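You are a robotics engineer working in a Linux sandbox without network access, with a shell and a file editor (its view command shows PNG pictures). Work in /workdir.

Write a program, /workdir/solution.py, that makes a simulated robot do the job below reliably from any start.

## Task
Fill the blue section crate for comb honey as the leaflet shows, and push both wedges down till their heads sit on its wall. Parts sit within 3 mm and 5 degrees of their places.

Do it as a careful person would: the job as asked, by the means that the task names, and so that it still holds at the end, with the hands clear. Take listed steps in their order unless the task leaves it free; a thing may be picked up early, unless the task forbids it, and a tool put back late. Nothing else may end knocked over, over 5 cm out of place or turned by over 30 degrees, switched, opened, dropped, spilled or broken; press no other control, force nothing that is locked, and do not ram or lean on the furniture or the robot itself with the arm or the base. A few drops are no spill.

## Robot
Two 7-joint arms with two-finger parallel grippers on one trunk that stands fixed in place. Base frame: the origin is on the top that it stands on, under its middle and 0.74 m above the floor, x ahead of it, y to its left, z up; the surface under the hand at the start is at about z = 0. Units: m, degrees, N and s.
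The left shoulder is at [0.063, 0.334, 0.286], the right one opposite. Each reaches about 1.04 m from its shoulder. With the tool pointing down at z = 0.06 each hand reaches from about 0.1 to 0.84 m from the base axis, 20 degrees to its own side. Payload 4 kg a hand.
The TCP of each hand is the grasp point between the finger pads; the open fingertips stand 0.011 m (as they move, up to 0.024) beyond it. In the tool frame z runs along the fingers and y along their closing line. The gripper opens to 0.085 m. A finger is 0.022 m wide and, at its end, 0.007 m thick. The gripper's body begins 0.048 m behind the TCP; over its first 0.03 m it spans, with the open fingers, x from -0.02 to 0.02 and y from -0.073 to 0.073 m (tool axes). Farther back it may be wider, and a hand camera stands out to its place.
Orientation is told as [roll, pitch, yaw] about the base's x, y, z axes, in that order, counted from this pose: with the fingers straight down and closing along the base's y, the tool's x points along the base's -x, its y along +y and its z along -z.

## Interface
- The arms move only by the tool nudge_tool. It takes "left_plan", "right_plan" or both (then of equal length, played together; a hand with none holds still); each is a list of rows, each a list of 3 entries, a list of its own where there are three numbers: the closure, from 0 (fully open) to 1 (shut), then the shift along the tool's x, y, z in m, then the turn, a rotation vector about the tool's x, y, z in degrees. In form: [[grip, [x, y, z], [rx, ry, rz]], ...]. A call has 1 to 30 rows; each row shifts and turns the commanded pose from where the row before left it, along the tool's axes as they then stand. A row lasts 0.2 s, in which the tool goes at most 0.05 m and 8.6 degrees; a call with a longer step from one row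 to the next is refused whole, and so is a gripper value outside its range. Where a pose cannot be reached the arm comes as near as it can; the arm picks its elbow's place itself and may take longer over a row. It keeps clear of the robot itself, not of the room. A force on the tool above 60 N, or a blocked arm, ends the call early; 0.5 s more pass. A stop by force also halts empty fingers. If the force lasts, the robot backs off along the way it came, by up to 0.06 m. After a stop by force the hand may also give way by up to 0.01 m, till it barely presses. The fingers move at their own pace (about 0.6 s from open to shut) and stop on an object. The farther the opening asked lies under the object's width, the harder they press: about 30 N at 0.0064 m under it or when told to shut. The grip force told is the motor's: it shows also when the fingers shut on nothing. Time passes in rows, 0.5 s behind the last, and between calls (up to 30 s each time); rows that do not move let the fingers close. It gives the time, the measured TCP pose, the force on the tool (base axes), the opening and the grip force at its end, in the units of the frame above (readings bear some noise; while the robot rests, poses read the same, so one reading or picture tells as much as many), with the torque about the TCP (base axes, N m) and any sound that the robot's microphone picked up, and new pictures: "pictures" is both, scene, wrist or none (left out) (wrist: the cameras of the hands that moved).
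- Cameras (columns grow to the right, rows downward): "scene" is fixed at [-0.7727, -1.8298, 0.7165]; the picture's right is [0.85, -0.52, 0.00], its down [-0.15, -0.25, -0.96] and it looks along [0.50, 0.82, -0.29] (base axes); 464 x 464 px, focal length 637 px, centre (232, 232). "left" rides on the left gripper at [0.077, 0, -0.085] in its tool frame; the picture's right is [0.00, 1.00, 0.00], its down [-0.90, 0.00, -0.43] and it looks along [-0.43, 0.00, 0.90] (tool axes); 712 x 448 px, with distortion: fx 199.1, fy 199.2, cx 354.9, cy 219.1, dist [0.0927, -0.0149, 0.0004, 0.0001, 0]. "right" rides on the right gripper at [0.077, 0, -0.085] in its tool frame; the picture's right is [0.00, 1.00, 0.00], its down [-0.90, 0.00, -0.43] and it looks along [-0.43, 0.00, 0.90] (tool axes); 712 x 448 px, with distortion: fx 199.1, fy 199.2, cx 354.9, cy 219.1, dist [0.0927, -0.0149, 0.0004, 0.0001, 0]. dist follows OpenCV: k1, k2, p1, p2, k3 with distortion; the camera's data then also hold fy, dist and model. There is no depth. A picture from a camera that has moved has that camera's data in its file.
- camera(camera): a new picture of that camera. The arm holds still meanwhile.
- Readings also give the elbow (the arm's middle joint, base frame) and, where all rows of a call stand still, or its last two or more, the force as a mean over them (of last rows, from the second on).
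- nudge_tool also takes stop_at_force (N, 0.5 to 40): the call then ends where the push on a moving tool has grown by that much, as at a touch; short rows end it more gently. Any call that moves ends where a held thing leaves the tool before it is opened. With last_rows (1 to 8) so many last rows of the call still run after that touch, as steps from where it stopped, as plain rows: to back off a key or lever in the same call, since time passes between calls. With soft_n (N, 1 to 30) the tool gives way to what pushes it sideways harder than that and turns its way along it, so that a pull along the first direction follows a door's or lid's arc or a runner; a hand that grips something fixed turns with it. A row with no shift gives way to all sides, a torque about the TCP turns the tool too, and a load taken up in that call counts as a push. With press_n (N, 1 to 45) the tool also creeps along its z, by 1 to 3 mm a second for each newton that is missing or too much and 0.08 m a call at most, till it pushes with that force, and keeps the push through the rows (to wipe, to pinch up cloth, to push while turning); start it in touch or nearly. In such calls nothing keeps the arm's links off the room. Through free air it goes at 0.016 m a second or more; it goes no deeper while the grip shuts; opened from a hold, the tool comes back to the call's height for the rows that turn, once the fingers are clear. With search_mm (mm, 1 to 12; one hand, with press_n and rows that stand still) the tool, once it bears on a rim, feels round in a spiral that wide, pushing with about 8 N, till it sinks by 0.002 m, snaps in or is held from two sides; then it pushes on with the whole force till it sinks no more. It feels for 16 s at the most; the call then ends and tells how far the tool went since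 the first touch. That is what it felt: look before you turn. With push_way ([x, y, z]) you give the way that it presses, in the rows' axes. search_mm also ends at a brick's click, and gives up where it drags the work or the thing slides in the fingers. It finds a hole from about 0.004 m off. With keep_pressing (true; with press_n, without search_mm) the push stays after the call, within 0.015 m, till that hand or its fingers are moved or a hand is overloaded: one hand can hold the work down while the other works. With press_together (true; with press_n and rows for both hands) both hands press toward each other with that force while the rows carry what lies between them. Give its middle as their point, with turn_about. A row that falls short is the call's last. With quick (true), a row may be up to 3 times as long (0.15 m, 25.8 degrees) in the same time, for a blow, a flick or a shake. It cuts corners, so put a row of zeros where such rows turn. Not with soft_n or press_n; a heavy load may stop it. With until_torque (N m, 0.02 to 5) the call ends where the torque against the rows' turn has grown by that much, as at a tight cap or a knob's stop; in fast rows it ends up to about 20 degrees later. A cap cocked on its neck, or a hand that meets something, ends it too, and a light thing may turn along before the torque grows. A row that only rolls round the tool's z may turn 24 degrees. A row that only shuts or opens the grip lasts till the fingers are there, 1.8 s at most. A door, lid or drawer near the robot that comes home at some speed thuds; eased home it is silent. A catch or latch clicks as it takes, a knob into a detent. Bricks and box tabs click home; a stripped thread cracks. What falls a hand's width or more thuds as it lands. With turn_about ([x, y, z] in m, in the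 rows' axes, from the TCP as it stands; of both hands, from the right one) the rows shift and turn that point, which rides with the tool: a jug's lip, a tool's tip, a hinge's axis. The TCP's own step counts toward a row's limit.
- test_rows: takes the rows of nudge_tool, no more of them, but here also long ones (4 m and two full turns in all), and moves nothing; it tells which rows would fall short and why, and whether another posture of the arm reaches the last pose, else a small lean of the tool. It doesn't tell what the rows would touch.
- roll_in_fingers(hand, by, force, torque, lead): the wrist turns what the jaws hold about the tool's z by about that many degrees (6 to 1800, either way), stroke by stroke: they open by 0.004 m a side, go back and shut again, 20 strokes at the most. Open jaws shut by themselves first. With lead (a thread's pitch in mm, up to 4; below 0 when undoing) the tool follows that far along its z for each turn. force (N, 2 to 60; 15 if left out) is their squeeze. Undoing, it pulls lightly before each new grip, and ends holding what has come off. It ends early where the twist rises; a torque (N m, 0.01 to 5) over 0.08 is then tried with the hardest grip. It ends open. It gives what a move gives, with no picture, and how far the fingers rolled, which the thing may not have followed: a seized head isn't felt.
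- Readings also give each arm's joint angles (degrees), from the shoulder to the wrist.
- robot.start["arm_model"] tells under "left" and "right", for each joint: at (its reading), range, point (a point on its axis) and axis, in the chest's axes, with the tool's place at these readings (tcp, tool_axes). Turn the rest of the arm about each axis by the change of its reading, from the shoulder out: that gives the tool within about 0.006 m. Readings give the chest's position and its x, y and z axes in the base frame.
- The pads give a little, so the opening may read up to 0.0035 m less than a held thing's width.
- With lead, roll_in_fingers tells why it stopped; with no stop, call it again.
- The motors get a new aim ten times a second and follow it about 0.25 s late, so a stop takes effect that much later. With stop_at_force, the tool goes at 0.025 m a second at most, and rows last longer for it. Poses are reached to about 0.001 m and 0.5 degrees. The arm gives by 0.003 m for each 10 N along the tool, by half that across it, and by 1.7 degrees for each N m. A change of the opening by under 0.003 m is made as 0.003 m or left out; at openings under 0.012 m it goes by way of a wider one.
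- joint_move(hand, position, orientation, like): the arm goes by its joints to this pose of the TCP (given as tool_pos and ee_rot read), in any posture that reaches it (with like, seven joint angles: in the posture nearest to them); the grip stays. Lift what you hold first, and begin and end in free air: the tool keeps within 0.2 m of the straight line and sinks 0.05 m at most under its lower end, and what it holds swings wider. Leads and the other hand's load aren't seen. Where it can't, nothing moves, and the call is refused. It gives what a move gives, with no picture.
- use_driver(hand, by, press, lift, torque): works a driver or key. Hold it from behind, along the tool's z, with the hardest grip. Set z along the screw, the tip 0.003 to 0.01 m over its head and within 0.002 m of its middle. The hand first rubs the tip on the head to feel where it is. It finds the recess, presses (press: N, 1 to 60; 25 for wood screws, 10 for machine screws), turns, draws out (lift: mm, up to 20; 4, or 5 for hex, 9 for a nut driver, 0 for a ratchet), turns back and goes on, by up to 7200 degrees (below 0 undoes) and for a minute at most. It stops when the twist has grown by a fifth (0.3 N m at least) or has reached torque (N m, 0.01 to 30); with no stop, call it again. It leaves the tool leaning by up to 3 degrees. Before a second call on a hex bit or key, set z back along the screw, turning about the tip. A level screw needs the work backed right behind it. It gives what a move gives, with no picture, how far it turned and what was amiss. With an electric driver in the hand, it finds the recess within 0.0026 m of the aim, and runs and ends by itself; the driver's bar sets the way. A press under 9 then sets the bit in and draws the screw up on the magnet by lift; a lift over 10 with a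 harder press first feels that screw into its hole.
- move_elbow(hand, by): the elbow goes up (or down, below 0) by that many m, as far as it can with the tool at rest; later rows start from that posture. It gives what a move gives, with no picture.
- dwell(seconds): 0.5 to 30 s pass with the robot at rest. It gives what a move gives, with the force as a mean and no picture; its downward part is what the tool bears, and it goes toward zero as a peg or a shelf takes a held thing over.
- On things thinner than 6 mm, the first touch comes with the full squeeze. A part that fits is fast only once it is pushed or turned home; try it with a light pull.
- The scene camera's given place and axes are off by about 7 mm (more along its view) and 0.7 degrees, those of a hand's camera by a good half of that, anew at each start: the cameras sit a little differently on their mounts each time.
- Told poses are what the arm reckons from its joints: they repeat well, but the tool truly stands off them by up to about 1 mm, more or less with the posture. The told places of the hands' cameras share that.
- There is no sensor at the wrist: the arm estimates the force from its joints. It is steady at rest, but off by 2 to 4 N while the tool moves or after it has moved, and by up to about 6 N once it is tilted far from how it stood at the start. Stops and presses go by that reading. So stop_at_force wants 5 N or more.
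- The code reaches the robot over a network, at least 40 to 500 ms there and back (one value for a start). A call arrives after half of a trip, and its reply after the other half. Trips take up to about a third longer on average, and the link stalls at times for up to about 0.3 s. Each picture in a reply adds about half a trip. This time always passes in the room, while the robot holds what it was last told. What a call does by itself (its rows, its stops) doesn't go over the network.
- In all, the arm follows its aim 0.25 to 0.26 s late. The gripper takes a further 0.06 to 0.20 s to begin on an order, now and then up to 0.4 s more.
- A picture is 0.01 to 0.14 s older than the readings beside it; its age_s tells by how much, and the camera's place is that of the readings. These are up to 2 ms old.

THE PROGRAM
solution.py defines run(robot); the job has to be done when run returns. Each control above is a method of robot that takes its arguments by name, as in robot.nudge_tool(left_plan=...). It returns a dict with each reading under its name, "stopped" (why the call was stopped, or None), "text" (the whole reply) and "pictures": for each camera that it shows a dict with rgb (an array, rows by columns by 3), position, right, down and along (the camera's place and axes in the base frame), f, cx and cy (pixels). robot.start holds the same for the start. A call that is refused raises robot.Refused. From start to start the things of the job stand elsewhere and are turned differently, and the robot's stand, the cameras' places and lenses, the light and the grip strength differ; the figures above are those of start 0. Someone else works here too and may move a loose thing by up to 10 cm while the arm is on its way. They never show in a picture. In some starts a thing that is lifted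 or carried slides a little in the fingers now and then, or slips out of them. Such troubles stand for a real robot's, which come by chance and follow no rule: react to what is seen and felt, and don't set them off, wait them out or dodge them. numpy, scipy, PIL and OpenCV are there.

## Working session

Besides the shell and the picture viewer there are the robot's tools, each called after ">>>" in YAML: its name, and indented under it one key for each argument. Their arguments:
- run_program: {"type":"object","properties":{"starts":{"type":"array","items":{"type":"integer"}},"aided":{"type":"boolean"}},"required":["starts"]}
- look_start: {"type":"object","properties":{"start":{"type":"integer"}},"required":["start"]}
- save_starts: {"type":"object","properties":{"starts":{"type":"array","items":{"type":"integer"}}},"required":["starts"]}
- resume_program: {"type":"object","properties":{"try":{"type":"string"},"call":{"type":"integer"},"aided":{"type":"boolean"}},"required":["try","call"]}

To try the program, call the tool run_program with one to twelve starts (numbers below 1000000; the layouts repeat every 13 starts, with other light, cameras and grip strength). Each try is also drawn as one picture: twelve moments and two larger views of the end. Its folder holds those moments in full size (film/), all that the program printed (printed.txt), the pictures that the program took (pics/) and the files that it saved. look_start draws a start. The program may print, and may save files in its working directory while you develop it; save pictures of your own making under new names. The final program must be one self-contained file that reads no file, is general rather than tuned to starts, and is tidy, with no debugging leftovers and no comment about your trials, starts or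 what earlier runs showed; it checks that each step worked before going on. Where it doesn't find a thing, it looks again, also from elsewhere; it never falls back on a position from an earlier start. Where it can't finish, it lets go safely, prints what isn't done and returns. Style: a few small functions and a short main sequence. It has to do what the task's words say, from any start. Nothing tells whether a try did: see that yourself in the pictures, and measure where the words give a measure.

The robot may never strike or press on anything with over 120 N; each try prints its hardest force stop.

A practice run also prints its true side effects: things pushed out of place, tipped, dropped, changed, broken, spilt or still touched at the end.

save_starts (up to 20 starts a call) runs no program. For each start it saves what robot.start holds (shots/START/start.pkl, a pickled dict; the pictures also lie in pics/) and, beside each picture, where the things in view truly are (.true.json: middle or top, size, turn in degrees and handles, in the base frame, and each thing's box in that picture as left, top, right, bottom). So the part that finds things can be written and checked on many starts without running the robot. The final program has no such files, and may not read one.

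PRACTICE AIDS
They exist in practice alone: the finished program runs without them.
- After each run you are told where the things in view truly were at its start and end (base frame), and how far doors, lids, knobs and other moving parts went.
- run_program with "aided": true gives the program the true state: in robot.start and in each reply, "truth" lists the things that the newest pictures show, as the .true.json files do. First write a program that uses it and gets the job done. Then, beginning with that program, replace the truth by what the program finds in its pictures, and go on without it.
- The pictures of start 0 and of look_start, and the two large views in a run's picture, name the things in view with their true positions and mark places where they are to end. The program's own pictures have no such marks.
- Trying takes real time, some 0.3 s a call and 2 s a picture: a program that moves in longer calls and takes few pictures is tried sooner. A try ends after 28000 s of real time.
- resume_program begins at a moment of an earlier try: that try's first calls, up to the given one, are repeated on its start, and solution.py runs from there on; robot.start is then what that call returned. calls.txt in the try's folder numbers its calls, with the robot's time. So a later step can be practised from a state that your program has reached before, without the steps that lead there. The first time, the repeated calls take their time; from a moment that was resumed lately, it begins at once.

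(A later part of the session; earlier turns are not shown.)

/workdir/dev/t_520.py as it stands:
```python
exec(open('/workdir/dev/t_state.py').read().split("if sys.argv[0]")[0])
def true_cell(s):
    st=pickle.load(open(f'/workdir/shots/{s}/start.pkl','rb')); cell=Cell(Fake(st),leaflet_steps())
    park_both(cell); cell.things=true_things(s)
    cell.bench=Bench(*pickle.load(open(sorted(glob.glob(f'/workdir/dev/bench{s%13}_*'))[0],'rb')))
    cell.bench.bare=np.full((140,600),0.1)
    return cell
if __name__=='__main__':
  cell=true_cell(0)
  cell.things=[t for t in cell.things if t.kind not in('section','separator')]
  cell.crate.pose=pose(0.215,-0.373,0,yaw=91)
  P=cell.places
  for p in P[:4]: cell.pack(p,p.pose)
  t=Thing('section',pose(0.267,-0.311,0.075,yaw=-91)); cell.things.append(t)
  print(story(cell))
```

```bash
cd /workdir; sed -n 1440,1910p solution.py
```

```text
        things = {*(thing for thing in self.cell.things if [thing] != self.parts), *more}
        return Room(self.cell.bench, list(things), self.cell.rest[other(hand)])

    def passage(self, hand, grasp, tools, gape, more):
        load = Thing(self.kind, inv(grasp.pose))
        return passage(self.room(hand, more), hand, tools, grasp.width + gape, load.points)

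    def pinches_more(self, part, grasp, hand):
        """Whether the fingers would shut on something else along with the part."""
        room = self.room(hand)
        room.things = [thing for thing in room.things if thing is not part]
        return room.thing_gap(part.pose @ grasp.backed(0.003), fingers(grasp.width).surface(0.005))[0] < MM / 2

    def fetch(self, part, grasp, hand):
        """The passage down to a part."""
        tools = [raised(part.pose @ grasp.backed(back), up) for back, up in ((0.025, LIFT - 0.025), (0.025, 0), (0, 0))]
        effort, joints = self.passage(hand, grasp, np.array(tools), GAPE, [part])
        return (np.inf, None) if joints is None or self.pinches_more(part, grasp, hand) else (effort, joints)

    def bring(self, place, grasp, hand, flip):
        """The passage down to a place and off the part there, with the places filled that come before it."""
        legs, leaving = (place.tools(pose(yaw=flip) @ grasp.backed(back)) for back in (0, BACK_OFF))
        tools = self.crate.pose @ np.array([leg[0] for leg in legs[:-1]] + legs[-1] + leaving[-1])
        before = self.due if place in self.empty and place not in self.due else []
        return self.passage(hand, grasp, tools, RELEASE, [Thing(self.kind, self.crate.pose @ p.pose) for p in before])

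    def holds(self, part, place):
        """Efforts, grasps and flips for a part and a place, the easiest first.

        A section that leans may roll between the fingers, so it only goes to a stop."""
        options = grasps(self.kind, False)
        if isinstance(place, Stop):
            options = options + grasps(self.kind, True)
        elif self.kind == "section" and abs(part.pose[2, 1]) > 0.2:
            options = []
        options = [(grasp.effort + grasp.strain(part.pose) + grasp.strain(place.pose @ pose(yaw=flip)), grasp, flip)
                   for flip in ((0,) if self.kind == "wedge" else (0, 180)) for grasp in options]
        return sorted(options, key=lambda option: option[0])

    def times_tried(self, hand, tool):
        earlier = [plan.part.pose @ plan.grasp.pose for plan in self.cell.tries if plan.hand == hand]
        return sum((apart(T, tool) < (0.02, 25)).all() for T in earlier)

    def pair(self, part, place):
        """The best plan for a part and a place."""
        best = Plan(OUT_OF_REACH, part, place)
        for (effort, grasp, flip), hand in product(self.holds(part, place), HANDS):
            if effort < best.effort and effort + self.fetch(part, grasp, hand)[0] < best.effort:
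                first, over_part = self.fetch(part, grasp, hand)
                second, over_place = self.bring(place, grasp, hand, flip)
                swing = 0 if over_place is None else np.abs(over_part - over_place).max() / 120
                effort += first + second + swing + 5 * self.times_tried(hand, part.pose @ grasp.pose)
                if effort < best.effort:
                    best = Plan(effort, part, place, hand, grasp, pose(yaw=flip), over_part, over_place)
        return best

    def straight_in(self):
        """A plan for a place that is due, chosen so that the other parts can still reach theirs, or None."""
        orders = [list(map(self.pair, self.parts, order)) for order in permutations(self.empty, len(self.parts))]
        for order in sorted(orders, key=lambda order: sum(plan.effort for plan in order)):
            for plan in sorted(order, key=lambda plan: -plan.effort):
                if plan.hand and plan.place in self.due:
                    return plan

    def by_stop(self):
        """A plan for a stop from which a part can go straight in, or None."""
        def efforts():
            for plan in (self.pair(part, stop) for part in self.parts for stop in stops(self.cell, part)):
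                if plan.hand:
                    there = Thing(self.kind, self.crate.pose @ plan.place.pose).top_up()
                    yield plan.effort + min(self.pair(there, place).effort for place in self.due), plan

        ways = islice((way for way in efforts() if way[0] < OUT_OF_REACH), 8)
        return min(ways, key=lambda way: way[0], default=(None, None))[1]


def in_crate(part, crate):
    return (np.abs(apply(inv(crate.pose), part.points)) < crate.shape.high)[:, :2].all(1).any()


def propped(part, crate):
    """Whether a part leans, lies on something or has fallen into the crate."""
    return in_crate(part, crate) or np.abs(part.pose[2, :3]).max() < 0.99 or part.points[:, 2].min() > 0.02


def plan_next(cell):
    """A plan for a part of the kind that is next. A propped one comes first, before its prop is taken away."""
    parts = [thing for thing in cell.things if thing.kind == cell.due()[0].kind]
    first = [part for part in parts if propped(part, cell.crate)]
    for choice in [first, parts] if 0 < len(first) < len(parts) else [parts]:
        planner = Planner(cell, choice)
        if plan := planner.straight_in() or planner.by_stop():
            return plan
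    raise Trouble(f"no hand can take the {parts[0].kind}")


def plan_press(cell, place):
    """The hand, its posture above a wedge, and the tool pose at which shut fingertips have the wedge's head home."""
    crate, others = cell.without(place)
    head, options = crate.pose @ place.pose @ pose(z=SHAPES["wedge"].high[2]), []
    for tilt, hand, yaw in product((0, 15, -15, 30, -30), HANDS, range(0, 360, 30)):
        if all(abs(tilt) / 5 < option[0] for option in options):
            tips = raised(head, 0.011 * abs(np.sin(np.radians(tilt)))) @ pose(yaw=yaw) @ pose(pitch=tilt)
            tool = tips @ DOWN @ pose(z=-fingertip(0))
            way = np.array([raised(tool, height) for height in (0.12, 0.08, 0.04, 0.02, 0.003)])
            effort, joints = passage(Room(cell.bench, [crate, *others], cell.rest[other(hand)]), hand, way, 0)
            if joints is not None:
                effort += abs(tilt) / 5 + np.abs(joints - cell.arms[hand].joints).max() / 120
                options.append((effort, hand, joints, tool))
    if not options:
        raise Trouble("no hand can press a wedge")
    return min(options, key=lambda option: option[0])[1:]


# ---------------------------------------------------------------- knowing where things are

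STOCK = {"crate": 1, "section": 4, "separator": 1, "follower": 1, "wedge rack": 1, "wedge": 2}


def park_both(cell):
    views = []
    for arm in sorted(cell.arms.values(), key=lambda arm: -abs(arm.tool[1, 3])):
        cell.park(arm)
        views += cell.look(arm)
    return views


def blue_spot(views, bench):
    grid = plane(0.05, 0.01)
    blue = sum(ndimage.gaussian_filter(view.shows("blue", grid), 5) for view in views)
    return grid.reshape(-1, 3)[(blue * (bench.depth(grid) > 0.26)).argmax(), :2]


def get_bearings(cell):
    """Finds the bench and the crate's whereabouts, and learns how the hands' cameras sit and see. Gives their views."""
    for arm in cell.arms.values():
        arm.rise(LEAFLET_HEIGHT + 0.03)
    views = cell.start_views + park_both(cell)
    cell.bench = find_bench(views)
    cell.centre = blue_spot(views, cell.bench)
    views += cell.survey(cell.centre, 0.48, 7)
    for arm in cell.arms.values():
        calibrate(arm.camera, views)
        balance(arm.camera, views, cell.bench)
    cell.bench, cell.start_views = find_bench(views), None
    return [view for view in views if view.camera is not cell.scene_camera]


def missing(cell, kind):
    return STOCK[kind] - sum(thing.kind == kind for thing in (*cell.things, *cell.contents()))


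def wanting(cell):
    return [kind for kind in ("crate", *PARTS) if missing(cell, kind)]


def search(cell, views):
    """Adds the missing things that the views show standing. The separator can only stand in its rack."""
    known = list(cell.things)
    for kind in STOCK:
        if missing(cell, kind) and kind == "wedge":
            for rack in [thing for thing in cell.things if thing.kind == "wedge rack"]:
                cell.things += wedges_in(rack, views, [thing for thing in cell.things if thing is not rack])
        elif missing(cell, kind):
            model = Thing(kind, None, cell.contents() if kind == "crate" else ())
            cell.things += find(views, model, missing(cell, kind), cell.things, cell.bench, cell.centre)
            fit(views, {thing: seen_from(thing.pose, STANDING) for thing in cell.things}, (), TURNED_MOUNT, BLURS[2:])
        if missing(cell, "crate"):
            return
        cell.centre = cell.crate.pose[:2, 3]
    boards = [thing for kind in BOARDS for thing in cell.things if thing.kind == kind]
    if len(boards) == 2 and (rack := rack_under(*boards)):
        cell.things = [thing for thing in cell.things if thing.kind != rack.kind] + [rack]
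    else:
        cell.things = [thing for thing in cell.things if thing.kind != "separator" or thing in known]


def search_fallen(cell, views, spot):
    """Adds the missing parts that the views show lying round a spot."""
    for kind in PARTS:
        places = [cell.crate.pose @ place.pose for place in cell.due() if place.kind == kind]
        while missing(cell, kind) and (part := find_fallen(views, kind, cell.room("left"), spot, places)):
            cell.things.append(part)


def count_in(cell):
    """Counts a loose part as packed if it has dropped into a place that is due. Later parts push it the last bit."""
    for place, part in product(cell.due(), list(cell.things)):
        leeway = np.r_[(0.054, 0.02) if place.kind == "section" else (0.004, 0.01), 0.004, np.radians([7, 3, 6])]
        for T in (inv(cell.crate.pose) @ part.pose @ S for S in symmetries(place.kind)):
            if part.kind == place.kind and (np.abs(between(place.pose, T)) < leeway).all():
                cell.things.remove(part)
                cell.pack(place, T)


def take_stock(cell):
    """Looks the bench over, forgets what isn't where it was, and searches for what is missing from ever more places."""
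    views = get_bearings(cell) if cell.start_views else park_both(cell) + cell.survey(cell.centre, 0.48, 7)
    least = {"crate": SEEN - 0.15} if wanting(cell) else {}  # A part that fell may hide much of it.
    lost = [thing for thing in cell.things
            if not locate(cell, views, thing, least.get(thing.kind, SEEN)) and thing.kind != "board rack"]
    cell.things = [thing for thing in cell.things if thing not in lost]
    search(cell, views)
    lost = [arm.dropped for arm in cell.arms.values() if arm.dropped] + lost
    spots = [(thing.middle[:2], 0.15) for thing in lost[:3]]
    for spot, radius in spots + [(cell.centre + aside * cell.bench.frame[:2, 1], 0.25) for aside in (0, 0.3, -0.3)]:
        if wanting(cell):
            views += cell.survey(spot, radius, 4)
            search(cell, views)
            if not missing(cell, "crate"):
                search_fallen(cell, views, spot)
    if wanting(cell):
        raise Trouble("can't find the " + " and the ".join(wanting(cell)))
    count_in(cell)
    chart(cell.bench, views, cell.things)


def locate(cell, views, thing, least=SEEN):
    """Corrects the pose of a resting thing. Tells whether the views show it."""
    others = [t for t in cell.things if t is not thing] + [arm.held() for arm in cell.arms.values() if arm.load]
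    share, seen = best_fit(views, around(thing), others, OTHER_ARM)
    if share > least:
        thing.pose = seen.pose
    return share > least


def confirm(cell, views, thing):
    if not locate(cell, views, thing):
        raise Trouble(f"the {thing.kind} isn't where it was")


def locate_load(cell, views, arm):
    """Corrects how the load sits in the fingers, where it may have slid and swung. Tells whether the views show it."""
    pads, crate = arm.tool @ pose(z=0.012), cell.crate
    firm, loose = (seen_from(arm.load.pose, slack(0.5 + 6 * k, 0.5, 0.5 + 6 * k, 0.4, 0.4 + 4 * k, 0.4))
                   for k in (0, 1 if len(views) > 1 else 0.2))
    slides = [(0, 0, firm, BLURS), (0, 0, loose, BLURS[2:]), (0, 0, loose, BLURS)]
    slides += [(0, 0, FALLEN, (8, *BLURS))] if arm.load.kind == "section" else []
    slides += [(drop, swing, loose, BLURS) for swing in (0, 8, -8, 16, -16, 26, -26, 38, -38) for drop in (0.003, 0.01)]
    guesses = (({Thing(arm.load.kind, raised(pads @ pose(pitch=swing) @ inv(pads) @ arm.held().pose, -drop)): play,
                 replace(crate): slack(1, 1, 1, 0.2, 0.2, 0.5)}, blurs) for drop, swing, play, blurs in slides)
    share, held, seen = best_fit(views, guesses, [thing for thing in cell.things if thing is not crate], OTHER_ARM, 3)
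    if share > SEEN:
        arm.load.pose = inv(arm.tool) @ crate.pose @ inv(seen.pose) @ held.pose
    return share > SEEN


def measure(cell, views, place):
    """Measures a packed part against the crate. Tells by what distance and angle it is off its place."""
    crate, others = cell.without(place)
    guesses = [({Thing(place.kind, raised(crate.pose @ place.pose, up)): SEATED, replace(crate): SEATED}, blurs)
               for up, blurs in ((0, BLURS[2:]), (0, BLURS), (0.008, BLURS), (0.016, BLURS), (0.024, BLURS))]
    share, part, crate = best_fit(views, guesses, others, OTHER_ARM)
    if share <= SEEN:
        return np.full(2, np.inf)
    cell.pack(place, inv(crate.pose) @ part.pose)
    return apart(place.part.pose, place.pose)


# ---------------------------------------------------------------- the job

MOST_TROUBLES, MOST_FETCHES = 14, 28


def pick(cell, plan):
    """Takes hold of a part. A hand that meets something or misses backs out the way it came."""
    arm, part, grasp = cell.arms[plan.hand], plan.part, plan.grasp

    def approach(distance):
        confirm(cell, cell.look(arm), part)
        return arm.feel([part.pose @ grasp.backed(distance)])

    cell.park(cell.arms[other(plan.hand)])
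    arm.grip(grasp.width + GAPE)
    cell.travel(arm, plan.over_part)
    if not approach(BACK_OFF):
        raise Trouble(f"the hand met something near the {part.kind}")
    outside = arm.tool
    if not (approach(0) and arm.take(part, grasp)):
        arm.grip(grasp.width + GAPE)
        arm.feel([outside])
        raise Trouble(f"the hand got no hold of the {part.kind}")
    cell.things.remove(part)


def lift(cell, arm):
    """Lifts the load. A board askew in the crate is set level first, and let go again if the crate comes along."""
    part, start = arm.held(), arm.tool
    level = Thing(part.kind, aligned(part.pose, UP, part.middle))
    jammed = part.kind in BOARDS and in_crate(part, cell.crate) and part.pose[2, 2] > 0.94
    if jammed:
        arm.feel([raised(level.pose, part.points[:, 2].min() - level.points[:, 2].min()) @ inv(arm.load.pose)])
    if not arm.feel([raised(arm.tool, 0.06)]) or jammed and not locate(cell, cell.look(arm), cell.crate):
        arm.feel([start])
        let_go(cell, arm)
        raise Trouble(f"the {part.kind} is stuck")
    arm.move(raised(arm.aim, LIFT - 0.06))
    if part.pose[2, 2] < 0.94:  # Off its middle, a part that lay may droop.
        locate_load(cell, cell.look(arm), arm)


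def let_go(cell, arm):
    cell.things.append(arm.held().top_up())
    arm.release()


def post_watcher(cell, arm, tools):
    """Brings the free hand to where it sees the load from the side, while the arm passes these tool poses."""
    watcher = cell.arms[other(arm.hand)]
    watcher.grip(FULL_OPENING)
    now, low = cell.room(watcher.hand), posture(arm.hand, tools[-1])[0]
    stages = [(now, arm.held().middle - 0.04 * UP)]
    if np.isfinite(low).all():
        stages.append((replace(now, other_arm=low), tools[-1][:3, 3] * (1, 1, 0) + 0.085 * UP))
    for joints in islice(cell.side_posts(watcher, arm.tool[:3, 1], stages), 4):
        with suppress(Trouble):
            cell.travel(watcher, joints)
            return [watcher]
    return []


def misfit(cell, eyes, goal, hidden=False):
    """Looks, and tells how far the load's farthest corner is from where a pose in the crate's axes puts it.

    Where the crate may hide the load and it doesn't show, it counts as sitting in the fingers as last seen."""
    views, arm = cell.look(*eyes), eyes[0]
    confirm(cell, views, cell.crate)
    if not (locate_load(cell, views, arm) or hidden):
        raise Trouble(f"lost sight of the {arm.load.kind} in the hand")
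    corners = arm.load.shape.corners.reshape(-1, 3)
    return norm(apply(arm.held().pose, corners) - apply(cell.crate.pose @ goal, corners)).max()


def lower(cell, eyes, legs):
    """Takes the load through the legs of its way in, looking after each. Tells whether it arrived, else backs out."""
    arm, height = eyes[0], eyes[0].tool[2, 3]

    def carry(leg, last):
        free = arm.feel([cell.crate.pose @ T @ inv(arm.load.pose) for T in leg], 0.004)
        return free, misfit(cell, eyes, leg[-1], last)

    misfit(cell, eyes, legs[0][0])
    for number, leg in enumerate(legs):
        last = leg is legs[-1]
        free, off = carry(leg, last)
        if free and off > 0.002 and (number < 2 or len(leg) == 1):
            free, off = carry(leg[-1:], last)
        if off > (0.007 if last and arm.load.kind == "wedge" else 0.004) or not (free or last):
            arm.feel([raised(arm.tool, height - arm.tool[2, 3])])
            return False
    return True


def insert(cell, plan):
    arm, place = cell.arms[plan.hand], plan.place
    cell.travel(arm, plan.over_place)
    planned = place.tools(plan.flip @ plan.grasp.pose, cell.contents())
    eyes = [arm] + post_watcher(cell, arm, [cell.crate.pose @ leg[-1] for leg in planned])
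    legs = [[T @ inv(plan.grasp.pose) for T in leg] for leg in planned]
    if not any(lower(cell, eyes, legs) for _ in range(3)):
        raise Trouble(f"the {place.kind} doesn't go in")
    arm.release()
    cell.pack(place, place.pose)
    views = cell.look(*eyes)
    for pushed in cell.places:
        if pushed.part and pushed.kind == "section" and apart(pushed.part.pose, pushed.pose)[0] > 0.005:
            measure(cell, views, pushed)
    if (measure(cell, views, place) > (0.03 if place.kind == "wedge" else 0.007, 10)).any():
        cell.unpack(place)
        raise Trouble(f"{place.name} doesn't stay in its place")


def set_down(cell, arm, above, target):
    """Carries the load to a posture above a pose, sets it down there and lets go."""
    cell.travel(arm, above)
    eyes = [arm] + post_watcher(cell, arm, [target @ inv(arm.load.pose)])
    for height in (0.06, 0.037, 0.01, 0):
        locate_load(cell, cell.look(*eyes), arm)
        if not arm.feel([raised(target, height) @ inv(arm.load.pose)]):
            break
    let_go(cell, arm)


def fetch_next(cell):
    """Brings the next part into the crate or to a stop. If that fails with the part still in the hand, it goes back."""
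    if len(cell.tries) >= MOST_FETCHES:
        raise Trouble("too many tries")
    plan = plan_next(cell)
    cell.tries.append(plan)
    arm = cell.arms[plan.hand]
    try:
        pick(cell, plan)
        lift(cell, arm)
        if isinstance(plan.place, Stop):
            set_down(cell, arm, plan.over_place, cell.crate.pose @ plan.place.pose @ plan.flip)
        else:
            insert(cell, plan)
    except Trouble:
        with suppress(Trouble):
            if arm.load:
                arm.rise()
                cell.park(cell.arms[other(plan.hand)])
                set_down(cell, arm, plan.over_part, plan.part.pose)
        raise


def press(cell, place):
    """Pushes a wedge down with the shut fingertips till they feel its head sit on the wall."""
    before = cell.crate.pose
    hand, above, seat = plan_press(cell, place)
    arm = cell.arms[hand]
    cell.park(cell.arms[other(hand)])
    arm.grip(0)
    cell.travel(arm, above)
    confirm(cell, cell.look(arm), cell.crate)
    seat = cell.crate.pose @ inv(before) @ seat
    arm.feel([raised(seat, 0.035)])
    for force in (20, 35):
        arm.feel([raised(seat, -0.0004 * force)], 0.003, force)
        left = arm.tool[2, 3] - seat[2, 3]
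        arm.move(raised(seat, max(left, 0) + 0.005))
        if left < 0.002:
            cell.pack(place, place.pose)
            return arm.move(raised(seat, 0.08))
    raise Trouble("a wedge doesn't go down")


def inspect(cell):
    """Measures the parts in the crate but the separator, which the sections hide. A wedge amiss is to be set anew."""
    views = cell.survey(cell.crate.pose[:2, 3], 0.15, 4)
    confirm(cell, views, cell.crate)
    amiss = [place for place in cell.places[1:] if (measure(cell, views, place) > (0.004, 5)).any()]
    for place in amiss:
        if place.kind == "wedge":
            cell.unpack(place)
    if amiss:
        raise Trouble("out of place: " + ", ".join(place.name for place in amiss))


def free_hands(cell):
    """Lowers what a hand still holds till it rests, lets go, and lifts the hands clear."""
    for arm in cell.arms.values():
        with suppress(Trouble):
            if arm.load:
                arm.feel([raised(arm.tool, -arm.held().points[:, 2].min())])
            if arm.squeeze > 5:
                arm.release()
            arm.rise(0.24)


def run(robot):
    cell, troubles = Cell(robot, leaflet_steps()), []
    while len(troubles) < MOST_TROUBLES and all(troubles.count(trouble) < 3 for trouble in troubles):
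        try:
            take_stock(cell)
            while cell.due():
                fetch_next(cell)
            for place in cell.steps[-1]:
                press(cell, place)
            inspect(cell)
            return print("The crate is filled and wedged.")
        except (Trouble, robot.Refused) as trouble:
            print("Trouble:", trouble)
            troubles.append((str(trouble), len(cell.tries)))
            free_hands(cell)
    left_out = ", ".join(place.name for place in cell.places if not place.part)
    print("Not done:", left_out or "seating all parts and the wedges")
```

```bash
cd /workdir; diff -u /tmp/src_032/g_planning.py src/g_planning.py; diff -u /tmp/src_032/h_job.py src/h_job.py; cat /tmp/t715.py; cat dev/build.py; ls runs | tail -5
```

```text
--- /tmp/src_032/g_planning.py	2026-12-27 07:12:40.408871589 +0000
+++ src/g_planning.py	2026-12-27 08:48:31.368980724 +0000
@@ -265,6 +265,10 @@
         ways = islice((way for way in efforts() if way[0] < OUT_OF_REACH), 8)
         return min(ways, key=lambda way: way[0], default=(None, None))[1]
 
+    def can_fetch(self, part):
+        options = product(grasps(self.kind, False) + grasps(self.kind, True), HANDS)
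+        return any(grasp.strain(part.pose) < 2 and self.fetch(part, grasp, hand)[0] < np.inf for grasp, hand in options)
+
 
 def in_crate(part, crate):
     return (np.abs(apply(inv(crate.pose), part.points)) < crate.shape.high)[:, :2].all(1).any()
@@ -276,29 +280,58 @@
 
 
 def plan_next(cell):
-    """A plan for a part of the kind that is next. A propped one comes first, before its prop is taken away."""
+    """A plan for a part of the kind that is next, or None. A propped one comes first, while it has its prop."""
     parts = [thing for thing in cell.things if thing.kind == cell.due()[0].kind]
     first = [part for part in parts if propped(part, cell.crate)]
     for choice in [first, parts] if 0 < len(first) < len(parts) else [parts]:
         planner = Planner(cell, choice)
         if plan := planner.straight_in() or planner.by_stop():
             return plan
-    raise Trouble(f"no hand can take the {parts[0].kind}")
 
 
-def plan_press(cell, place):
-    """The hand, its posture above a wedge, and the tool pose at which shut fingertips have the wedge's head home."""
-    crate, others = cell.without(place)
-    head, options = crate.pose @ place.pose @ pose(z=SHAPES["wedge"].high[2]), []
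+def plan_touch(cell, things, spot, shifts=()):
+    """The hand, its posture above a spot and the pose with its shut fingertips on it, to go on by shifts, or None."""
+    options = []
     for tilt, hand, yaw in product((0, 15, -15, 30, -30), HANDS, range(0, 360, 30)):
         if all(abs(tilt) / 5 < option[0] for option in options):
-            tips = raised(head, 0.011 * abs(np.sin(np.radians(tilt)))) @ pose(yaw=yaw) @ pose(pitch=tilt)
+            tips = raised(spot, 0.011 * abs(np.sin(np.radians(tilt)))) @ pose(yaw=yaw) @ pose(pitch=tilt)
             tool = tips @ DOWN @ pose(z=-fingertip(0))
-            way = np.array([raised(tool, height) for height in (0.12, 0.08, 0.04, 0.02, 0.003)])
-            effort, joints = passage(Room(cell.bench, [crate, *others], cell.rest[other(hand)]), hand, way, 0)
+            way = [raised(tool, height) for height in (0.12, 0.08, 0.04, 0.02, 0.003)]
+            way += [shift @ way[-1] for shift in shifts] + [shift @ way[1] for shift in shifts[-1:]]
+            effort, joints = passage(Room(cell.bench, things, cell.rest[other(hand)]), hand, np.array(way), 0)
             if joints is not None:
                 effort += abs(tilt) / 5 + np.abs(joints - cell.arms[hand].joints).max() / 120
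-                options.append((effort, hand, joints, tool))
-    if not options:
-        raise Trouble("no hand can press a wedge")
-    return min(options, key=lambda option: option[0])[1:]
+                options.append((effort, (hand, joints, tool)))
+    return min(options, key=lambda option: option[0], default=(None, None))[1]
+
+
+def slides(bench, part, others):
+    """Free straight ways over the bench for a part, as shifts, those first that end most in the open."""
+    room, points, found = Room(bench, others, None), part.points, []
+    for distance, heading in product((0.04, 0.08, 0.13), np.radians(range(0, 360, 30))):
+        shifts = [pose(far * np.cos(heading), far * np.sin(heading)) for far in np.linspace(0, distance, 9)]
+        gaps, end = room.thing_gap(raised(np.array(shifts), 0.005), points), apply(shifts[-1], points)
+        newly_covered = end[part.shape.distance(apply(inv(part.pose), end)) > 0.03]
+        bare = (bench.clearance(newly_covered) > 0.005).all() and bench.depth(end).max() < BENCH_WIDTH - 0.04
+        if bare and gaps.min() > min(gaps[0], 0.002) - MM:
+            spots = end * (1, 1, 0)
+            space = min(np.min(thing.shape.distance(apply(inv(thing.pose), spots))) for thing in others)
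+            found.append((min(space, bench.gap(spots + 0.08 * UP).min()) - distance / 10, shifts[2::2]))
+    return [shifts for _, shifts in sorted(found, key=lambda entry: -entry[0])]
+
+
+def plan_drag(cell):
+    """A part that is next and lies on the bench, a shift after which a hand can take it, and the touch to drag it."""
+    kind = cell.due()[0].kind
+    for part in cell.things:
+        if part.kind == kind and abs(part.pose[2, 2]) < 0.5 and part.points[:, 2].min() < 0.01:
+            planner, others = Planner(cell, [part]), [thing for thing in cell.things if thing is not part]
+            blocks = sorted(apply(part.pose, part.shape.corners), key=lambda block: -np.ptp(block, axis=0).min())
+            top = part.points[:, 2].max()
+            spots = [pose(*b[:, :2].mean(0), b[:, 2].max()) for b in blocks if b[:, 2].max() > top - 0.006][:4]
+            for shifts in slides(cell.bench, part, others)[:10]:
+                if planner.can_fetch(Thing(kind, shifts[-1] @ part.pose)):
+                    for spot in spots:
+                        if touch := plan_touch(cell, others, spot, shifts):
+                            return part, shifts[-1], touch
+    raise Trouble(f"no hand can take the {kind}")
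--- /tmp/src_032/h_job.py	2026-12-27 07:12:40.408853069 +0000
+++ src/h_job.py	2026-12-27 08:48:31.369304284 +0000
@@ -268,11 +268,40 @@
     let_go(cell, arm)
 
 
+def hover(cell, thing, touch):
+    """Brings the shut fingertips above a planned touch on a thing. Gives the arm, and the touch after a new look."""
+    hand, above, tool = touch
+    arm, before = cell.arms[hand], thing.pose
+    cell.park(cell.arms[other(hand)])
+    arm.grip(0)
+    cell.travel(arm, above)
+    confirm(cell, cell.look(arm), thing)
+    tool = thing.pose @ inv(before) @ tool
+    arm.feel([raised(tool, 0.035)])
+    return arm, tool
+
+
+def drag_clear(cell):
+    """Drags a fallen part that no hand can take into the open, with the fingertips pressed on it."""
+    part, shift, touch = plan_drag(cell)
+    cell.tries.append(Plan(OUT_OF_REACH, part, None))
+    arm, tool = hover(cell, part, touch)
+    arm.feel([raised(tool, -0.003)], 0.003)
+    if arm.tool[2, 3] > tool[2, 3] + 0.005:
+        raise Trouble(f"the hand met something near the {part.kind}")
+    arm.follow(straight([arm.aim, shift @ arm.aim], 0.006), press_n=10, push_way=(-arm.tool[2, :3]).tolist())
+    part.pose = shift @ part.pose
+    arm.move(raised(arm.aim, 0.08))
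+    confirm(cell, cell.survey(part.middle[:2], 0.15, 2), part)
+
+
 def fetch_next(cell):
     """Brings the next part into the crate or to a stop. If that fails with the part still in the hand, it goes back."""
     if len(cell.tries) >= MOST_FETCHES:
         raise Trouble("too many tries")
     plan = plan_next(cell)
+    if not plan:
+        return drag_clear(cell)
     cell.tries.append(plan)
     arm = cell.arms[plan.hand]
     try:
@@ -293,15 +322,11 @@
 
 def press(cell, place):
     """Pushes a wedge down with the shut fingertips till they feel its head sit on the wall."""
-    before = cell.crate.pose
-    hand, above, seat = plan_press(cell, place)
-    arm = cell.arms[hand]
-    cell.park(cell.arms[other(hand)])
-    arm.grip(0)
-    cell.travel(arm, above)
-    confirm(cell, cell.look(arm), cell.crate)
-    seat = cell.crate.pose @ inv(before) @ seat
-    arm.feel([raised(seat, 0.035)])
+    crate, others = cell.without(place)
+    touch = plan_touch(cell, [crate, *others], crate.pose @ place.pose @ pose(z=SHAPES["wedge"].high[2]))
+    if not touch:
+        raise Trouble("no hand can press a wedge")
+    arm, seat = hover(cell, cell.crate, touch)
     for force in (20, 35):
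         arm.feel([raised(seat, -0.0004 * force)], 0.003, force)
         left = arm.tool[2, 3] - seat[2, 3]
exec(open('/workdir/dev/replay.py').read())
md=lambda v:' '.join(f'{x:.0f}' for x in np.r_[v[:3]*1000,np.degrees(v[3:])])
def state715():
    if os.path.exists('/tmp/s715.pkl'):
        cell=true_cell(0); b,T,W=pickle.load(open('/tmp/s715.pkl','rb')); cell.bench=Bench(*b); V=None
    else:
        R=Run('033_start715'); cell=R.cell; V=R.views(445,491); T=pose(0.217,-0.373,0,yaw=90); W=None
    cell.things=[t for t in cell.things if t.kind not in PARTS]; cell.crate.pose=T
    for p in cell.places[:6]+cell.places[7:]: cell.pack(p,p.pose)
    if V:
        print(locate(cell,V,cell.crate)); search_fallen(cell,V,np.array([0.3,-0.41])); chart(cell.bench,V,cell.things)
        pickle.dump(((cell.bench.frame,cell.bench.stations,cell.bench.feet,cell.bench.bare),cell.crate.pose,cell.things[-1].pose),open('/tmp/s715.pkl','wb'))
    else: cell.things.append(Thing('wedge',W))
    return cell
if __name__=='__main__':
    cell=state715(); w=cell.things[-1]; print(w.kind,w.middle,md(between(cell.crate.pose,w.pose)),cell.bench.gap(w.points+0.02*UP).min())
    print(story(cell))
    for ms in ():
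      for g in grasps('wedge',ms):
        if g.strain(w.pose)<4:
            room=cell.room('right'); room.things=[t for t in room.things]
            tools=np.array([raised(w.pose@g.backed(b),u) for b,u in((0.025,0.085),(0.025,0),(0,0))])
            tg=room.thing_gap(tools,hand_points(g.width+GAPE,0.005)).min(); J=posture('right',tools)
            if tg>-0.003: print(ms,g.width,(w.pose@g.pose)[:3,2].round(2),f'thing {tg*1000:.1f} joints {joint_room(J).min():.0f}',f'{room.robot_gap("right",J,hand_points(0.03)).min()*1000:.0f}' if np.isfinite(J).all() else '')
import glob,sys
s=''.join(open(f).read().rstrip('\n')+'\n\n' for f in sorted(glob.glob('/workdir/src/*.py'))).rstrip('\n')+'\n'
for f in sys.argv[1:]: s+=open('/workdir/dev/'+f+'.py').read()
open('/workdir/solution.py','w').write(s); compile(s,'s','exec'); print(len(s.split('\n')),'lines')
033_start718
033_start719
033_start720
033_start721
033_start723
```

```bash
cd /workdir; cat /tmp/t_dr.py; echo ------; cat /tmp/t_dr2.py; echo ------; cat dev/hooks.py; echo -----; cat dev/t_mc.py; nproc
```

```text
import sys
src=open('/workdir/dev/t_mc.py').read().split("if __name__=='__main__':\n    jobs")[0]; exec(src)
def why(cell,part):
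    others=[t for t in cell.things if t is not part]; planner=Planner(cell,[part]); S=slides(cell.bench,part,others)
    print(' slides',len(S),'edge depth',cell.bench.depth(part.points).min().round(3),cell.bench.depth(part.points).max().round(3))
    blocks = sorted(apply(part.pose, part.shape.corners), key=lambda block: -np.ptp(block, axis=0).min()); top=part.points[:,2].max()
    spots = [pose(*b[:, :2].mean(0), b[:, 2].max()) for b in blocks if b[:, 2].max() > top - 0.006][:4]
    print(' touch alone',[bool(plan_touch(cell,others,s)) for s in spots])
    for sh in S[:10]: print('  ',sh[-1][:2,3].round(2),planner.can_fetch(Thing(part.kind,sh[-1]@part.pose)),[bool(plan_touch(cell,others,s,sh)) for s in spots[:2]])
if sys.argv[1]=='715':
    exec(open('/tmp/t715.py').read().split("if __name__")[0]); c=state715(); why(c,c.things[-1])
else:
    for a in eval(sys.argv[1]): print(a); why(*make(*a))
------
import sys
src=open('/workdir/dev/t_mc.py').read().split("if __name__=='__main__':\n    jobs")[0]; exec(src)
exec(open('/tmp/t715.py').read().split("if __name__")[0])
ims=[]
def why(cell,part):
    bench=cell.bench; others=[t for t in cell.things if t is not part]; room, points = Room(bench, others, None), part.points
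    for distance in (0.04,0.08,0.13):
        o=[]
        for heading in np.radians(range(0,360,30)):
            shifts = [pose(far * np.cos(heading), far * np.sin(heading)) for far in np.linspace(0, distance, 9)]
            gaps, end = room.thing_gap(raised(np.array(shifts), 0.005), points), apply(shifts[-1], points)
            nc = end[part.shape.distance(apply(inv(part.pose), end)) > 0.03]
            o.append(f"{gaps.min()*1000:.0f}/{(bench.clearance(nc)<=0.005).mean() if len(nc) else 0:.1f}/{bench.depth(end).max()*100:.0f}")
        print(f'{gaps[0]*1000:.0f}',' '.join(o))
    g=plane(0.008,0.002,part.middle[:2],(0.3,0.3)); im=np.zeros(g.shape,np.uint8)
    sp=apply(inv(bench.frame),g.reshape(-1,3)); im[...,1]=(bench.clearance(g.reshape(-1,3))>0).reshape(g.shape[:2])*120
    im[room.gap(g)<0]=(255,80,80); im[part.shape.distance(apply(inv(part.pose),g*(1,1,0)+part.middle[2]*UP))<0]=(0,128,255); ims.append(im[:300,:300])
c=state715(); why(c,c.things[-1])
for a in [(5,'wedge',11),(2,'follower',11),(1,'separator',11)]: print(a); why(*make(*a))
cv2.imwrite('/tmp/m.png',np.hstack(ims))
------

# ================================================================ dev hooks
import pickle as _pk, time as _tm, sys as _sys
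np.set_printoptions(precision=3, suppress=True, linewidth=200, legacy='1.25')
_N=[0]; _T0=_tm.time(); _LAST={'t':0,'calls':0}; _LOG=open('log.txt','w')
def log(*a): print(f"[{_LAST['t']:.0f}]",*a,file=_LOG,flush=True)
def _md(v): return ' '.join(f'{x:.1f}' for x in np.r_[v[:3]*1000,np.degrees(v[3:])])
def _wrap(owner,name):
    def deco(f):
        if owner is None: old=globals()[name]; globals()[name]=lambda *a,**k:f(old,*a,**k)
        else: old=getattr(owner,name); setattr(owner,name,lambda *a,**k:f(old,*a,**k))
    return deco
@_wrap(Cell,'view')
def _(old,self,name,picture):
    v=old(self,name,picture); v.n=_N[0]; _N[0]+=1; _LAST['cell']=self
    arms={h:dict(tool=a.tool,joints=a.joints,opening=a.opening,mount=a.camera.mount,cast=a.camera.cast,load=a.load and (a.load.kind,a.load.pose)) for h,a in self.arms.items()}
    _pk.dump(dict(name=name,picture=picture,arms=arms,things=[(t.kind,t.pose,[(c.kind,c.pose) for c in t.contents]) for t in self.things],bench=hasattr(self,'bench') and (self.bench.frame,self.bench.stations,self.bench.feet),truth=_LAST.get('truth'),t=_LAST['t']),open(f'v{v.n:03d}.pkl','wb'))
    return v
@_wrap(Cell,'look')
def _(old,self,*arm):
    class R:
        def __getattr__(s,n): return getattr(robot,n)
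        def camera(s,**k):
            r=robot.camera(**k); _LAST['truth']=r.get('truth'); return r
    robot=self.robot; self.robot=R()
    try: return old(self,*arm)
    finally: self.robot=robot
@_wrap(Arm,'read')
def _(old,self,reply):
    old(self,reply); self.force=np.array(reply[self.hand+'_ft_force']); _LAST['t']=reply['time']
    if reply['stopped']: log('  STOP',self.hand,reply['stopped'],'tool',self.tool[:3,3],'F',self.force,'w',self.opening)
    for l in reply['text'].split('\n'):
        if any(k in l for k in('sound','thud','click','short','slip','left the')): log('  TEXT',l[:200])
@_wrap(Cell,'travel')
def _(old,self,arm,goal):
    old(self,arm,goal); log('  travel',arm.hand,goal.round(),'off',(arm.joints-goal).round())
@_wrap(Arm,'swing')
def _(old,self,j):
    robot=self.robot
    class R:
        Refused=robot.Refused
        def __getattr__(s,n): return getattr(robot,n)
        def joint_move(s,**k):
            try: return robot.joint_move(**k)
            except robot.Refused as e: log('  REFUSED',self.hand,self.joints.round(),'->',np.round(k['like']),e); raise
    if type(robot).__name__!='R': self.robot=R()
    try: old(self,j)
    finally: self.robot=robot
    if norm(links(self.hand,self.joints)[0]-links(self.hand,j)[0])[0]>0.03: log('  SWING OFF',self.hand,j.round(),(self.joints-j).round())
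@_wrap(Arm,'feel')
def _(old,self,goal,*a,**k):
    r=old(self,goal,*a,**k); log('  feel',r,'off',_md(between(goal[-1],self.tool)),'F',self.force); return r
@_wrap(Arm,'grip')
def _(old,self,w):
    old(self,w); log(f'  grip {w*1000:.1f} -> {self.opening*1000:.1f} {self.squeeze}N')
@_wrap(None,'examine')
def _(old,views,slacks,*a,**k):
    before={t:t.pose for t in slacks}; r=old(views,slacks,*a,**k); cell=_LAST['cell']
    if len(views)<=2:
        crate=next((t for t in slacks if t.kind=='crate'),None)
        log(f'  v{views[0].n}{"+"*(len(views)-1)}',' | '.join(f"{t.kind[:3]} {s:.2f} "+(f"at {_md(between(crate.pose,t.pose@pose(yaw=180*((inv(crate.pose)@t.pose)[0,0]<0))))} " if crate and t is not crate else '')+(f"moved {_md(between(before[t],t.pose))}" if len(slacks)==1 or (len(slacks)==2 and t is not crate) else '') for t,s in zip(slacks,r)))
    return r
@_wrap(None,'plan_next')
def _(old,*a,**k):
    p=old(*a,**k)
    if not p: return log('NO PLAN')
    log('PLAN',p.place.name,p.place.pose[:3,3],f'w{p.grasp.width*1000:.0f}',p.hand,f'effort {p.effort:.1f} part',p.part.pose[:3,3],'grasp',p.grasp.pose[:3,3],'z',p.grasp.pose[:3,2],'x',p.grasp.pose[:3,0],'real',round(_tm.time()-_T0),'cpu',round(_tm.process_time()),'MB',__import__('resource').getrusage(0).ru_maxrss//1000); return p
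@_wrap(None,'measure')
def _(old,cell,views,place):
    r=old(cell,views,place); log('SEATED' if r[0]<(0.03 if place.kind=='wedge' else 0.007) and r[1]<10 else 'UNSEATED',place.kind,_md(between(place.pose,place.part.pose))); return r
@_wrap(None,'take_stock')
def _(old,cell):
    log('STOCK'); old(cell); log('  stock:',' | '.join(f'{t.kind} {t.pose[:3,3]} {np.degrees(np.arctan2(t.pose[1,0],t.pose[0,0])):.0f}'+(f' TILT {np.degrees(np.arccos(t.pose[2,2])):.0f}' if t.pose[2,2]<0.999 else '') for t in cell.things))
@_wrap(Trouble,'__init__')
def _(old,self,*a):
    old(self,*a); log('TROUBLE',*a)
@_wrap(None,'misfit')
def _(old,cell,eyes,goal,*a):
    r=old(cell,eyes,goal,*a); log(f'  misfit {r*1000:.1f}:',_md(between(cell.crate.pose@goal@pose(yaw=180*(goal[0,0]<0)),eyes[0].held().pose@pose(yaw=180*(goal[0,0]<0))))); return r
@_wrap(None,'find_fallen')
def _(old,views,kind,*a):
    t=old(views,kind,*a); log('FALLEN',kind,f'v{views[-1].n}',t and f'{t.middle} up {t.pose[2,:3]} low {t.points[:,2].min():.4f}'); return t
-----
# fallen parts at random: is there a plan?
exec(open('/workdir/dev/t_state.py').read().split("if sys.argv[0]")[0])
from multiprocessing import Pool
import re,warnings; warnings.simplefilter('ignore')
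RUNS={0:'021_start208',1:'021_start196',2:'022_start301',3:'021_start198',4:'021_start199',5:'022_start304',6:'021_start201',7:'020_start20',8:'021_start203',9:'020_start9',10:'021_start205',11:'021_start206',12:'021_start207'}
LIE={'wedge':[(90,0),(-90,0),(0,90),(0,-90)],'section':[(90,0),(90,0),(0,0)],'separator':[(90,0)],'follower':[(90,0),(-90,0)]}
def make(lay,kind,seed):
    run=RUNS[lay]; rnd=np.random.default_rng([lay,seed,len(kind)])
    n=int(re.search(r'v(\d+)',open(f'/workdir/runs/{run}/log.txt').read().split('PLAN')[1]).group(1))
    cell=setup(run,n); first=list(cell.things); order=[p for p in cell.places]; k=[i for i,p in enumerate(order) if p.kind==kind]; k=k[rnd.integers(len(k))]
    for p in order[:k]:
        cell.things.remove(rnd.permutation([t for t in cell.things if t.kind==p.kind])[0]); cell.pack(p,p.pose)
    part=rnd.permutation([t for t in cell.things if t.kind==kind])[0]; cell.things.remove(part)
    a,b=part.middle[:2],cell.crate.pose[:2,3]
    while True:
        r,p=LIE[kind][rnd.integers(len(LIE[kind]))]
        T=pose(yaw=rnd.uniform(0,360))@pose(roll=r,pitch=p)@pose(*-part.shape.middle)
        T=pose(*rnd.normal(a+rnd.random()*(b-a),0.06),-Thing(kind,T).points[:,2].min())@T; t=Thing(kind,T).top_up(); pts=apply(t.pose,t.shape.surface(0.01))
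        if Room(cell.bench,cell.things,None).gap(pts+0.002*UP).min()>0 and cell.bench.depth(t.middle)<0.68 and min(norm((pts-s)[:,:2]).min() for s in (*SHOULDER.values(),0))>0.055: break
    others=[x for x in cell.things if x.kind==kind]
    for x,p in zip(others,[p for p in order[k+1:] if p.kind==kind]): cell.things.remove(x); cell.pack(p,p.pose)
    if kind=='section':
        for i,p in enumerate(order[1:5]): p.part=None
        for p in order[1:4]: cell.pack(p,p.pose)
    g=apply(cell.bench.frame,plane(0.0,CHART_STEP,(BENCH_WIDTH/2,0),(BENCH_WIDTH/2,CHART_REACH))); free=cell.bench.bare>0
    for x in first:
        if x not in cell.things and x.kind=='section': free|=x.shape.distance(apply(inv(x.pose),g))<0.025
    free&=t.shape.distance(apply(inv(t.pose),g))>0.005; cell.bench.bare=ndimage.distance_transform_edt(free)*CHART_STEP
    cell.things.append(t); return cell,t
def one(a):
    cell,t=make(*a); room=Room(cell.bench,[x for x in cell.things if x is not t],None)
    near=min(room.things,key=lambda x:x.shape.distance(apply(inv(x.pose),t.points)).min())
    s=f"{a} {t.middle[:2].round(2)} up {t.pose[2,:3].round()} depth {cell.bench.depth(t.middle):.2f} {near.kind} {near.shape.distance(apply(inv(near.pose),t.points)).min()*1000:.0f} post {min(norm((t.middle-s)[:2]) for s in (*SHOULDER.values(),0)):.2f}: "
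    return s+story(cell)
if __name__=='__main__':
    jobs=eval(sys.argv[1])
    with Pool(2,maxtasksperchild=4) as p:
        for l in p.imap(one,jobs): print(l,flush=True)
2
```

```bash
cd /workdir; ls runs/033_start715 | grep -v '^v[0-9]' | head -20; ls runs/033_start715/film; tail -30 runs/033_start715/printed.txt | cut -c1-300; cat dev/replay.py; cat dev/t_state.py | head -60
```

```text
calls.txt
film
film.png
pics
printed.txt
solution.py
00_0s.png
01_41s.png
02_76s.png
03_111s.png
04_156s.png
05_243s.png
06_348s.png
07_494s.png
08_677s.png
09_799s.png
10_936s.png
11_1038s.png
Trouble: the wedge slipped out
Trouble: no hand can take the wedge
Trouble: no hand can take the wedge
Trouble: no hand can take the wedge
Not done: a wedge
# views from the pictures of a plain run; calibrates as the program does
exec(open('/workdir/dev/t_520.py').read().split("if __name__")[0])
class Run:
    def __init__(s,run):
        s.run=run; s.names=sorted((f.split('/')[-1][:-4] for f in glob.glob(f'/workdir/runs/{run}/pics/*.png')),key=lambda x:int(x.split('_')[0]))
        n=[0,1,2,3,4,5,6,20,8,9,10,11,12][start_of(run)%13]; s.cell=true_cell(n)
        st=pickle.load(open(f'/workdir/shots/{n}/start.pkl','rb'))
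        s.told={h:inv(pose(*st[h+'_tool_pos'],*st[h+'_ee_rot'])@DOWN)@told_frame(st['pictures'][h]) for h in HANDS}
        s.cams={h:Camera(s.pic('000_'+h),told_frame(s.pic('000_'+h))@inv(s.told[h])) for h in HANDS}
        V=[s.view(x) for x in s.names[:12] if 'scene' not in x]
        for c in s.cams.values(): calibrate(c,V); balance(c,V,s.cell.bench)
        s.first=V
    def pic(s,name):
        p=json.load(open(f'/workdir/runs/{s.run}/pics/{name}.json')); p['rgb']=cv2.imread(f'/workdir/runs/{s.run}/pics/{name}.png')[...,::-1].copy(); return p
    def view(s,name,opening=0.085):
        hand=name.split('_')[1]; p=s.pic(name); tool=told_frame(p)@inv(s.told[hand])
        park=posture(other(hand),lookout(other(hand),90,0.3,0,0.34))[0]
        arms={hand:NS(camera=s.cams[hand],tool=tool,joints=posture(hand,tool)[0],opening=opening),other(hand):NS(tool=links(other(hand),park)[2][0],joints=park,opening=0.085)}
        return Cell.view(NS(arms=arms),hand,p)
    def views(s,a,b): return [s.view(x) for x in s.names if a<=int(x.split('_')[0])<=b]
# plans offline from the state of a run's view: t_state.py run:view ...
exec(open('/workdir/dev/lib.py').read()); exec(open('/workdir/dev/fake.py').read())
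import time,os
cv2.setNumThreads(1)
def setup(run,n):
    v,th,_=load_view(run,n); st=pickle.load(open(f'/workdir/shots/{[0,1,2,3,4,5,6,20,8,9,10,11,12][start_of(run)%13]}/start.pkl','rb'))
    cell=Cell(Fake(st),leaflet_steps()); cell.bench=Bench(*v.d['bench']); park_both(cell); cell.things=th
    views=[load_view(run,i)[0] for i in range(max(3,n-13),n)]; keep=cell.bench.stations,cell.bench.feet; chart(cell.bench,views,th); cell.bench.stations,cell.bench.feet=keep
    for p in cell.places: p.part=next((c for c in cell.crate.contents if c.kind==p.kind and norm((c.pose-p.pose)[:3,3])<0.03),None)
    last=max([i for i,g in enumerate(cell.steps) if any(p.part for p in g)],default=0)
    for g in cell.steps[:last]:
        for p in g: p.part=p.part or Thing(p.kind,p.pose)
    return cell
def show(p): 
    a,b=p.part.pose@p.grasp.pose,p.place.pose@p.flip@p.grasp.pose
    return f"{'STOP z%.0f'%(p.place.pose[2,3]*1000) if isinstance(p.place,Stop) else 'in'} {p.hand[0]} e{p.effort:.0f} w{p.grasp.width*1000:.0f} lean {np.degrees(np.arccos(-a[2,2].clip(-1,1))):.0f}>{np.degrees(np.arccos(-b[2,2].clip(-1,1))):.0f}"
def story(cell):
    global take_stock
    t0=time.time(); out=[]; take_stock=lambda c:None
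    try:
        for _ in range(4):
            p=plan_next(cell)
            if not p:
                t1=time.time(); part,shift,(h,q,T)=plan_drag(cell); out.append(f"DRAG {h[0]} {shift[:2,3].round(2)} lean {np.degrees(np.arccos(-T[2,2].round(6))):.0f} ({time.time()-t1:.0f}s)"); arm=cell.arms[h]
                cell.park(cell.arms[other(h)]); arm.grip(0); cell.travel(arm,q); part.pose=shift@part.pose; cell.tries.append(Plan(100,part,None)); continue
            cell.tries.append(p)
            out.append(show(p)); arm=cell.arms[p.hand]
            cell.park(cell.arms[other(p.hand)]); arm.grip(p.grasp.width+GAPE); cell.travel(arm,p.over_part)
            cell.things.remove(p.part); arm.empty=0; arm.load=Thing(p.part.kind,inv(p.grasp.pose)); cell.travel(arm,p.over_place); arm.load=None
            if not isinstance(p.place,Stop): break
            cell.things.append(Thing(p.part.kind,cell.crate.pose@p.place.pose@p.flip).top_up())
    except Trouble as e: out.append('** '+str(e))
    return ' | '.join(out)+f' {time.time()-t0:.0f}s'
if sys.argv[0].endswith('t_state.py'):
  for a in sys.argv[1:]:
    run,n=a.split(':'); print(a,story(setup(run,int(n))),flush=True)
```

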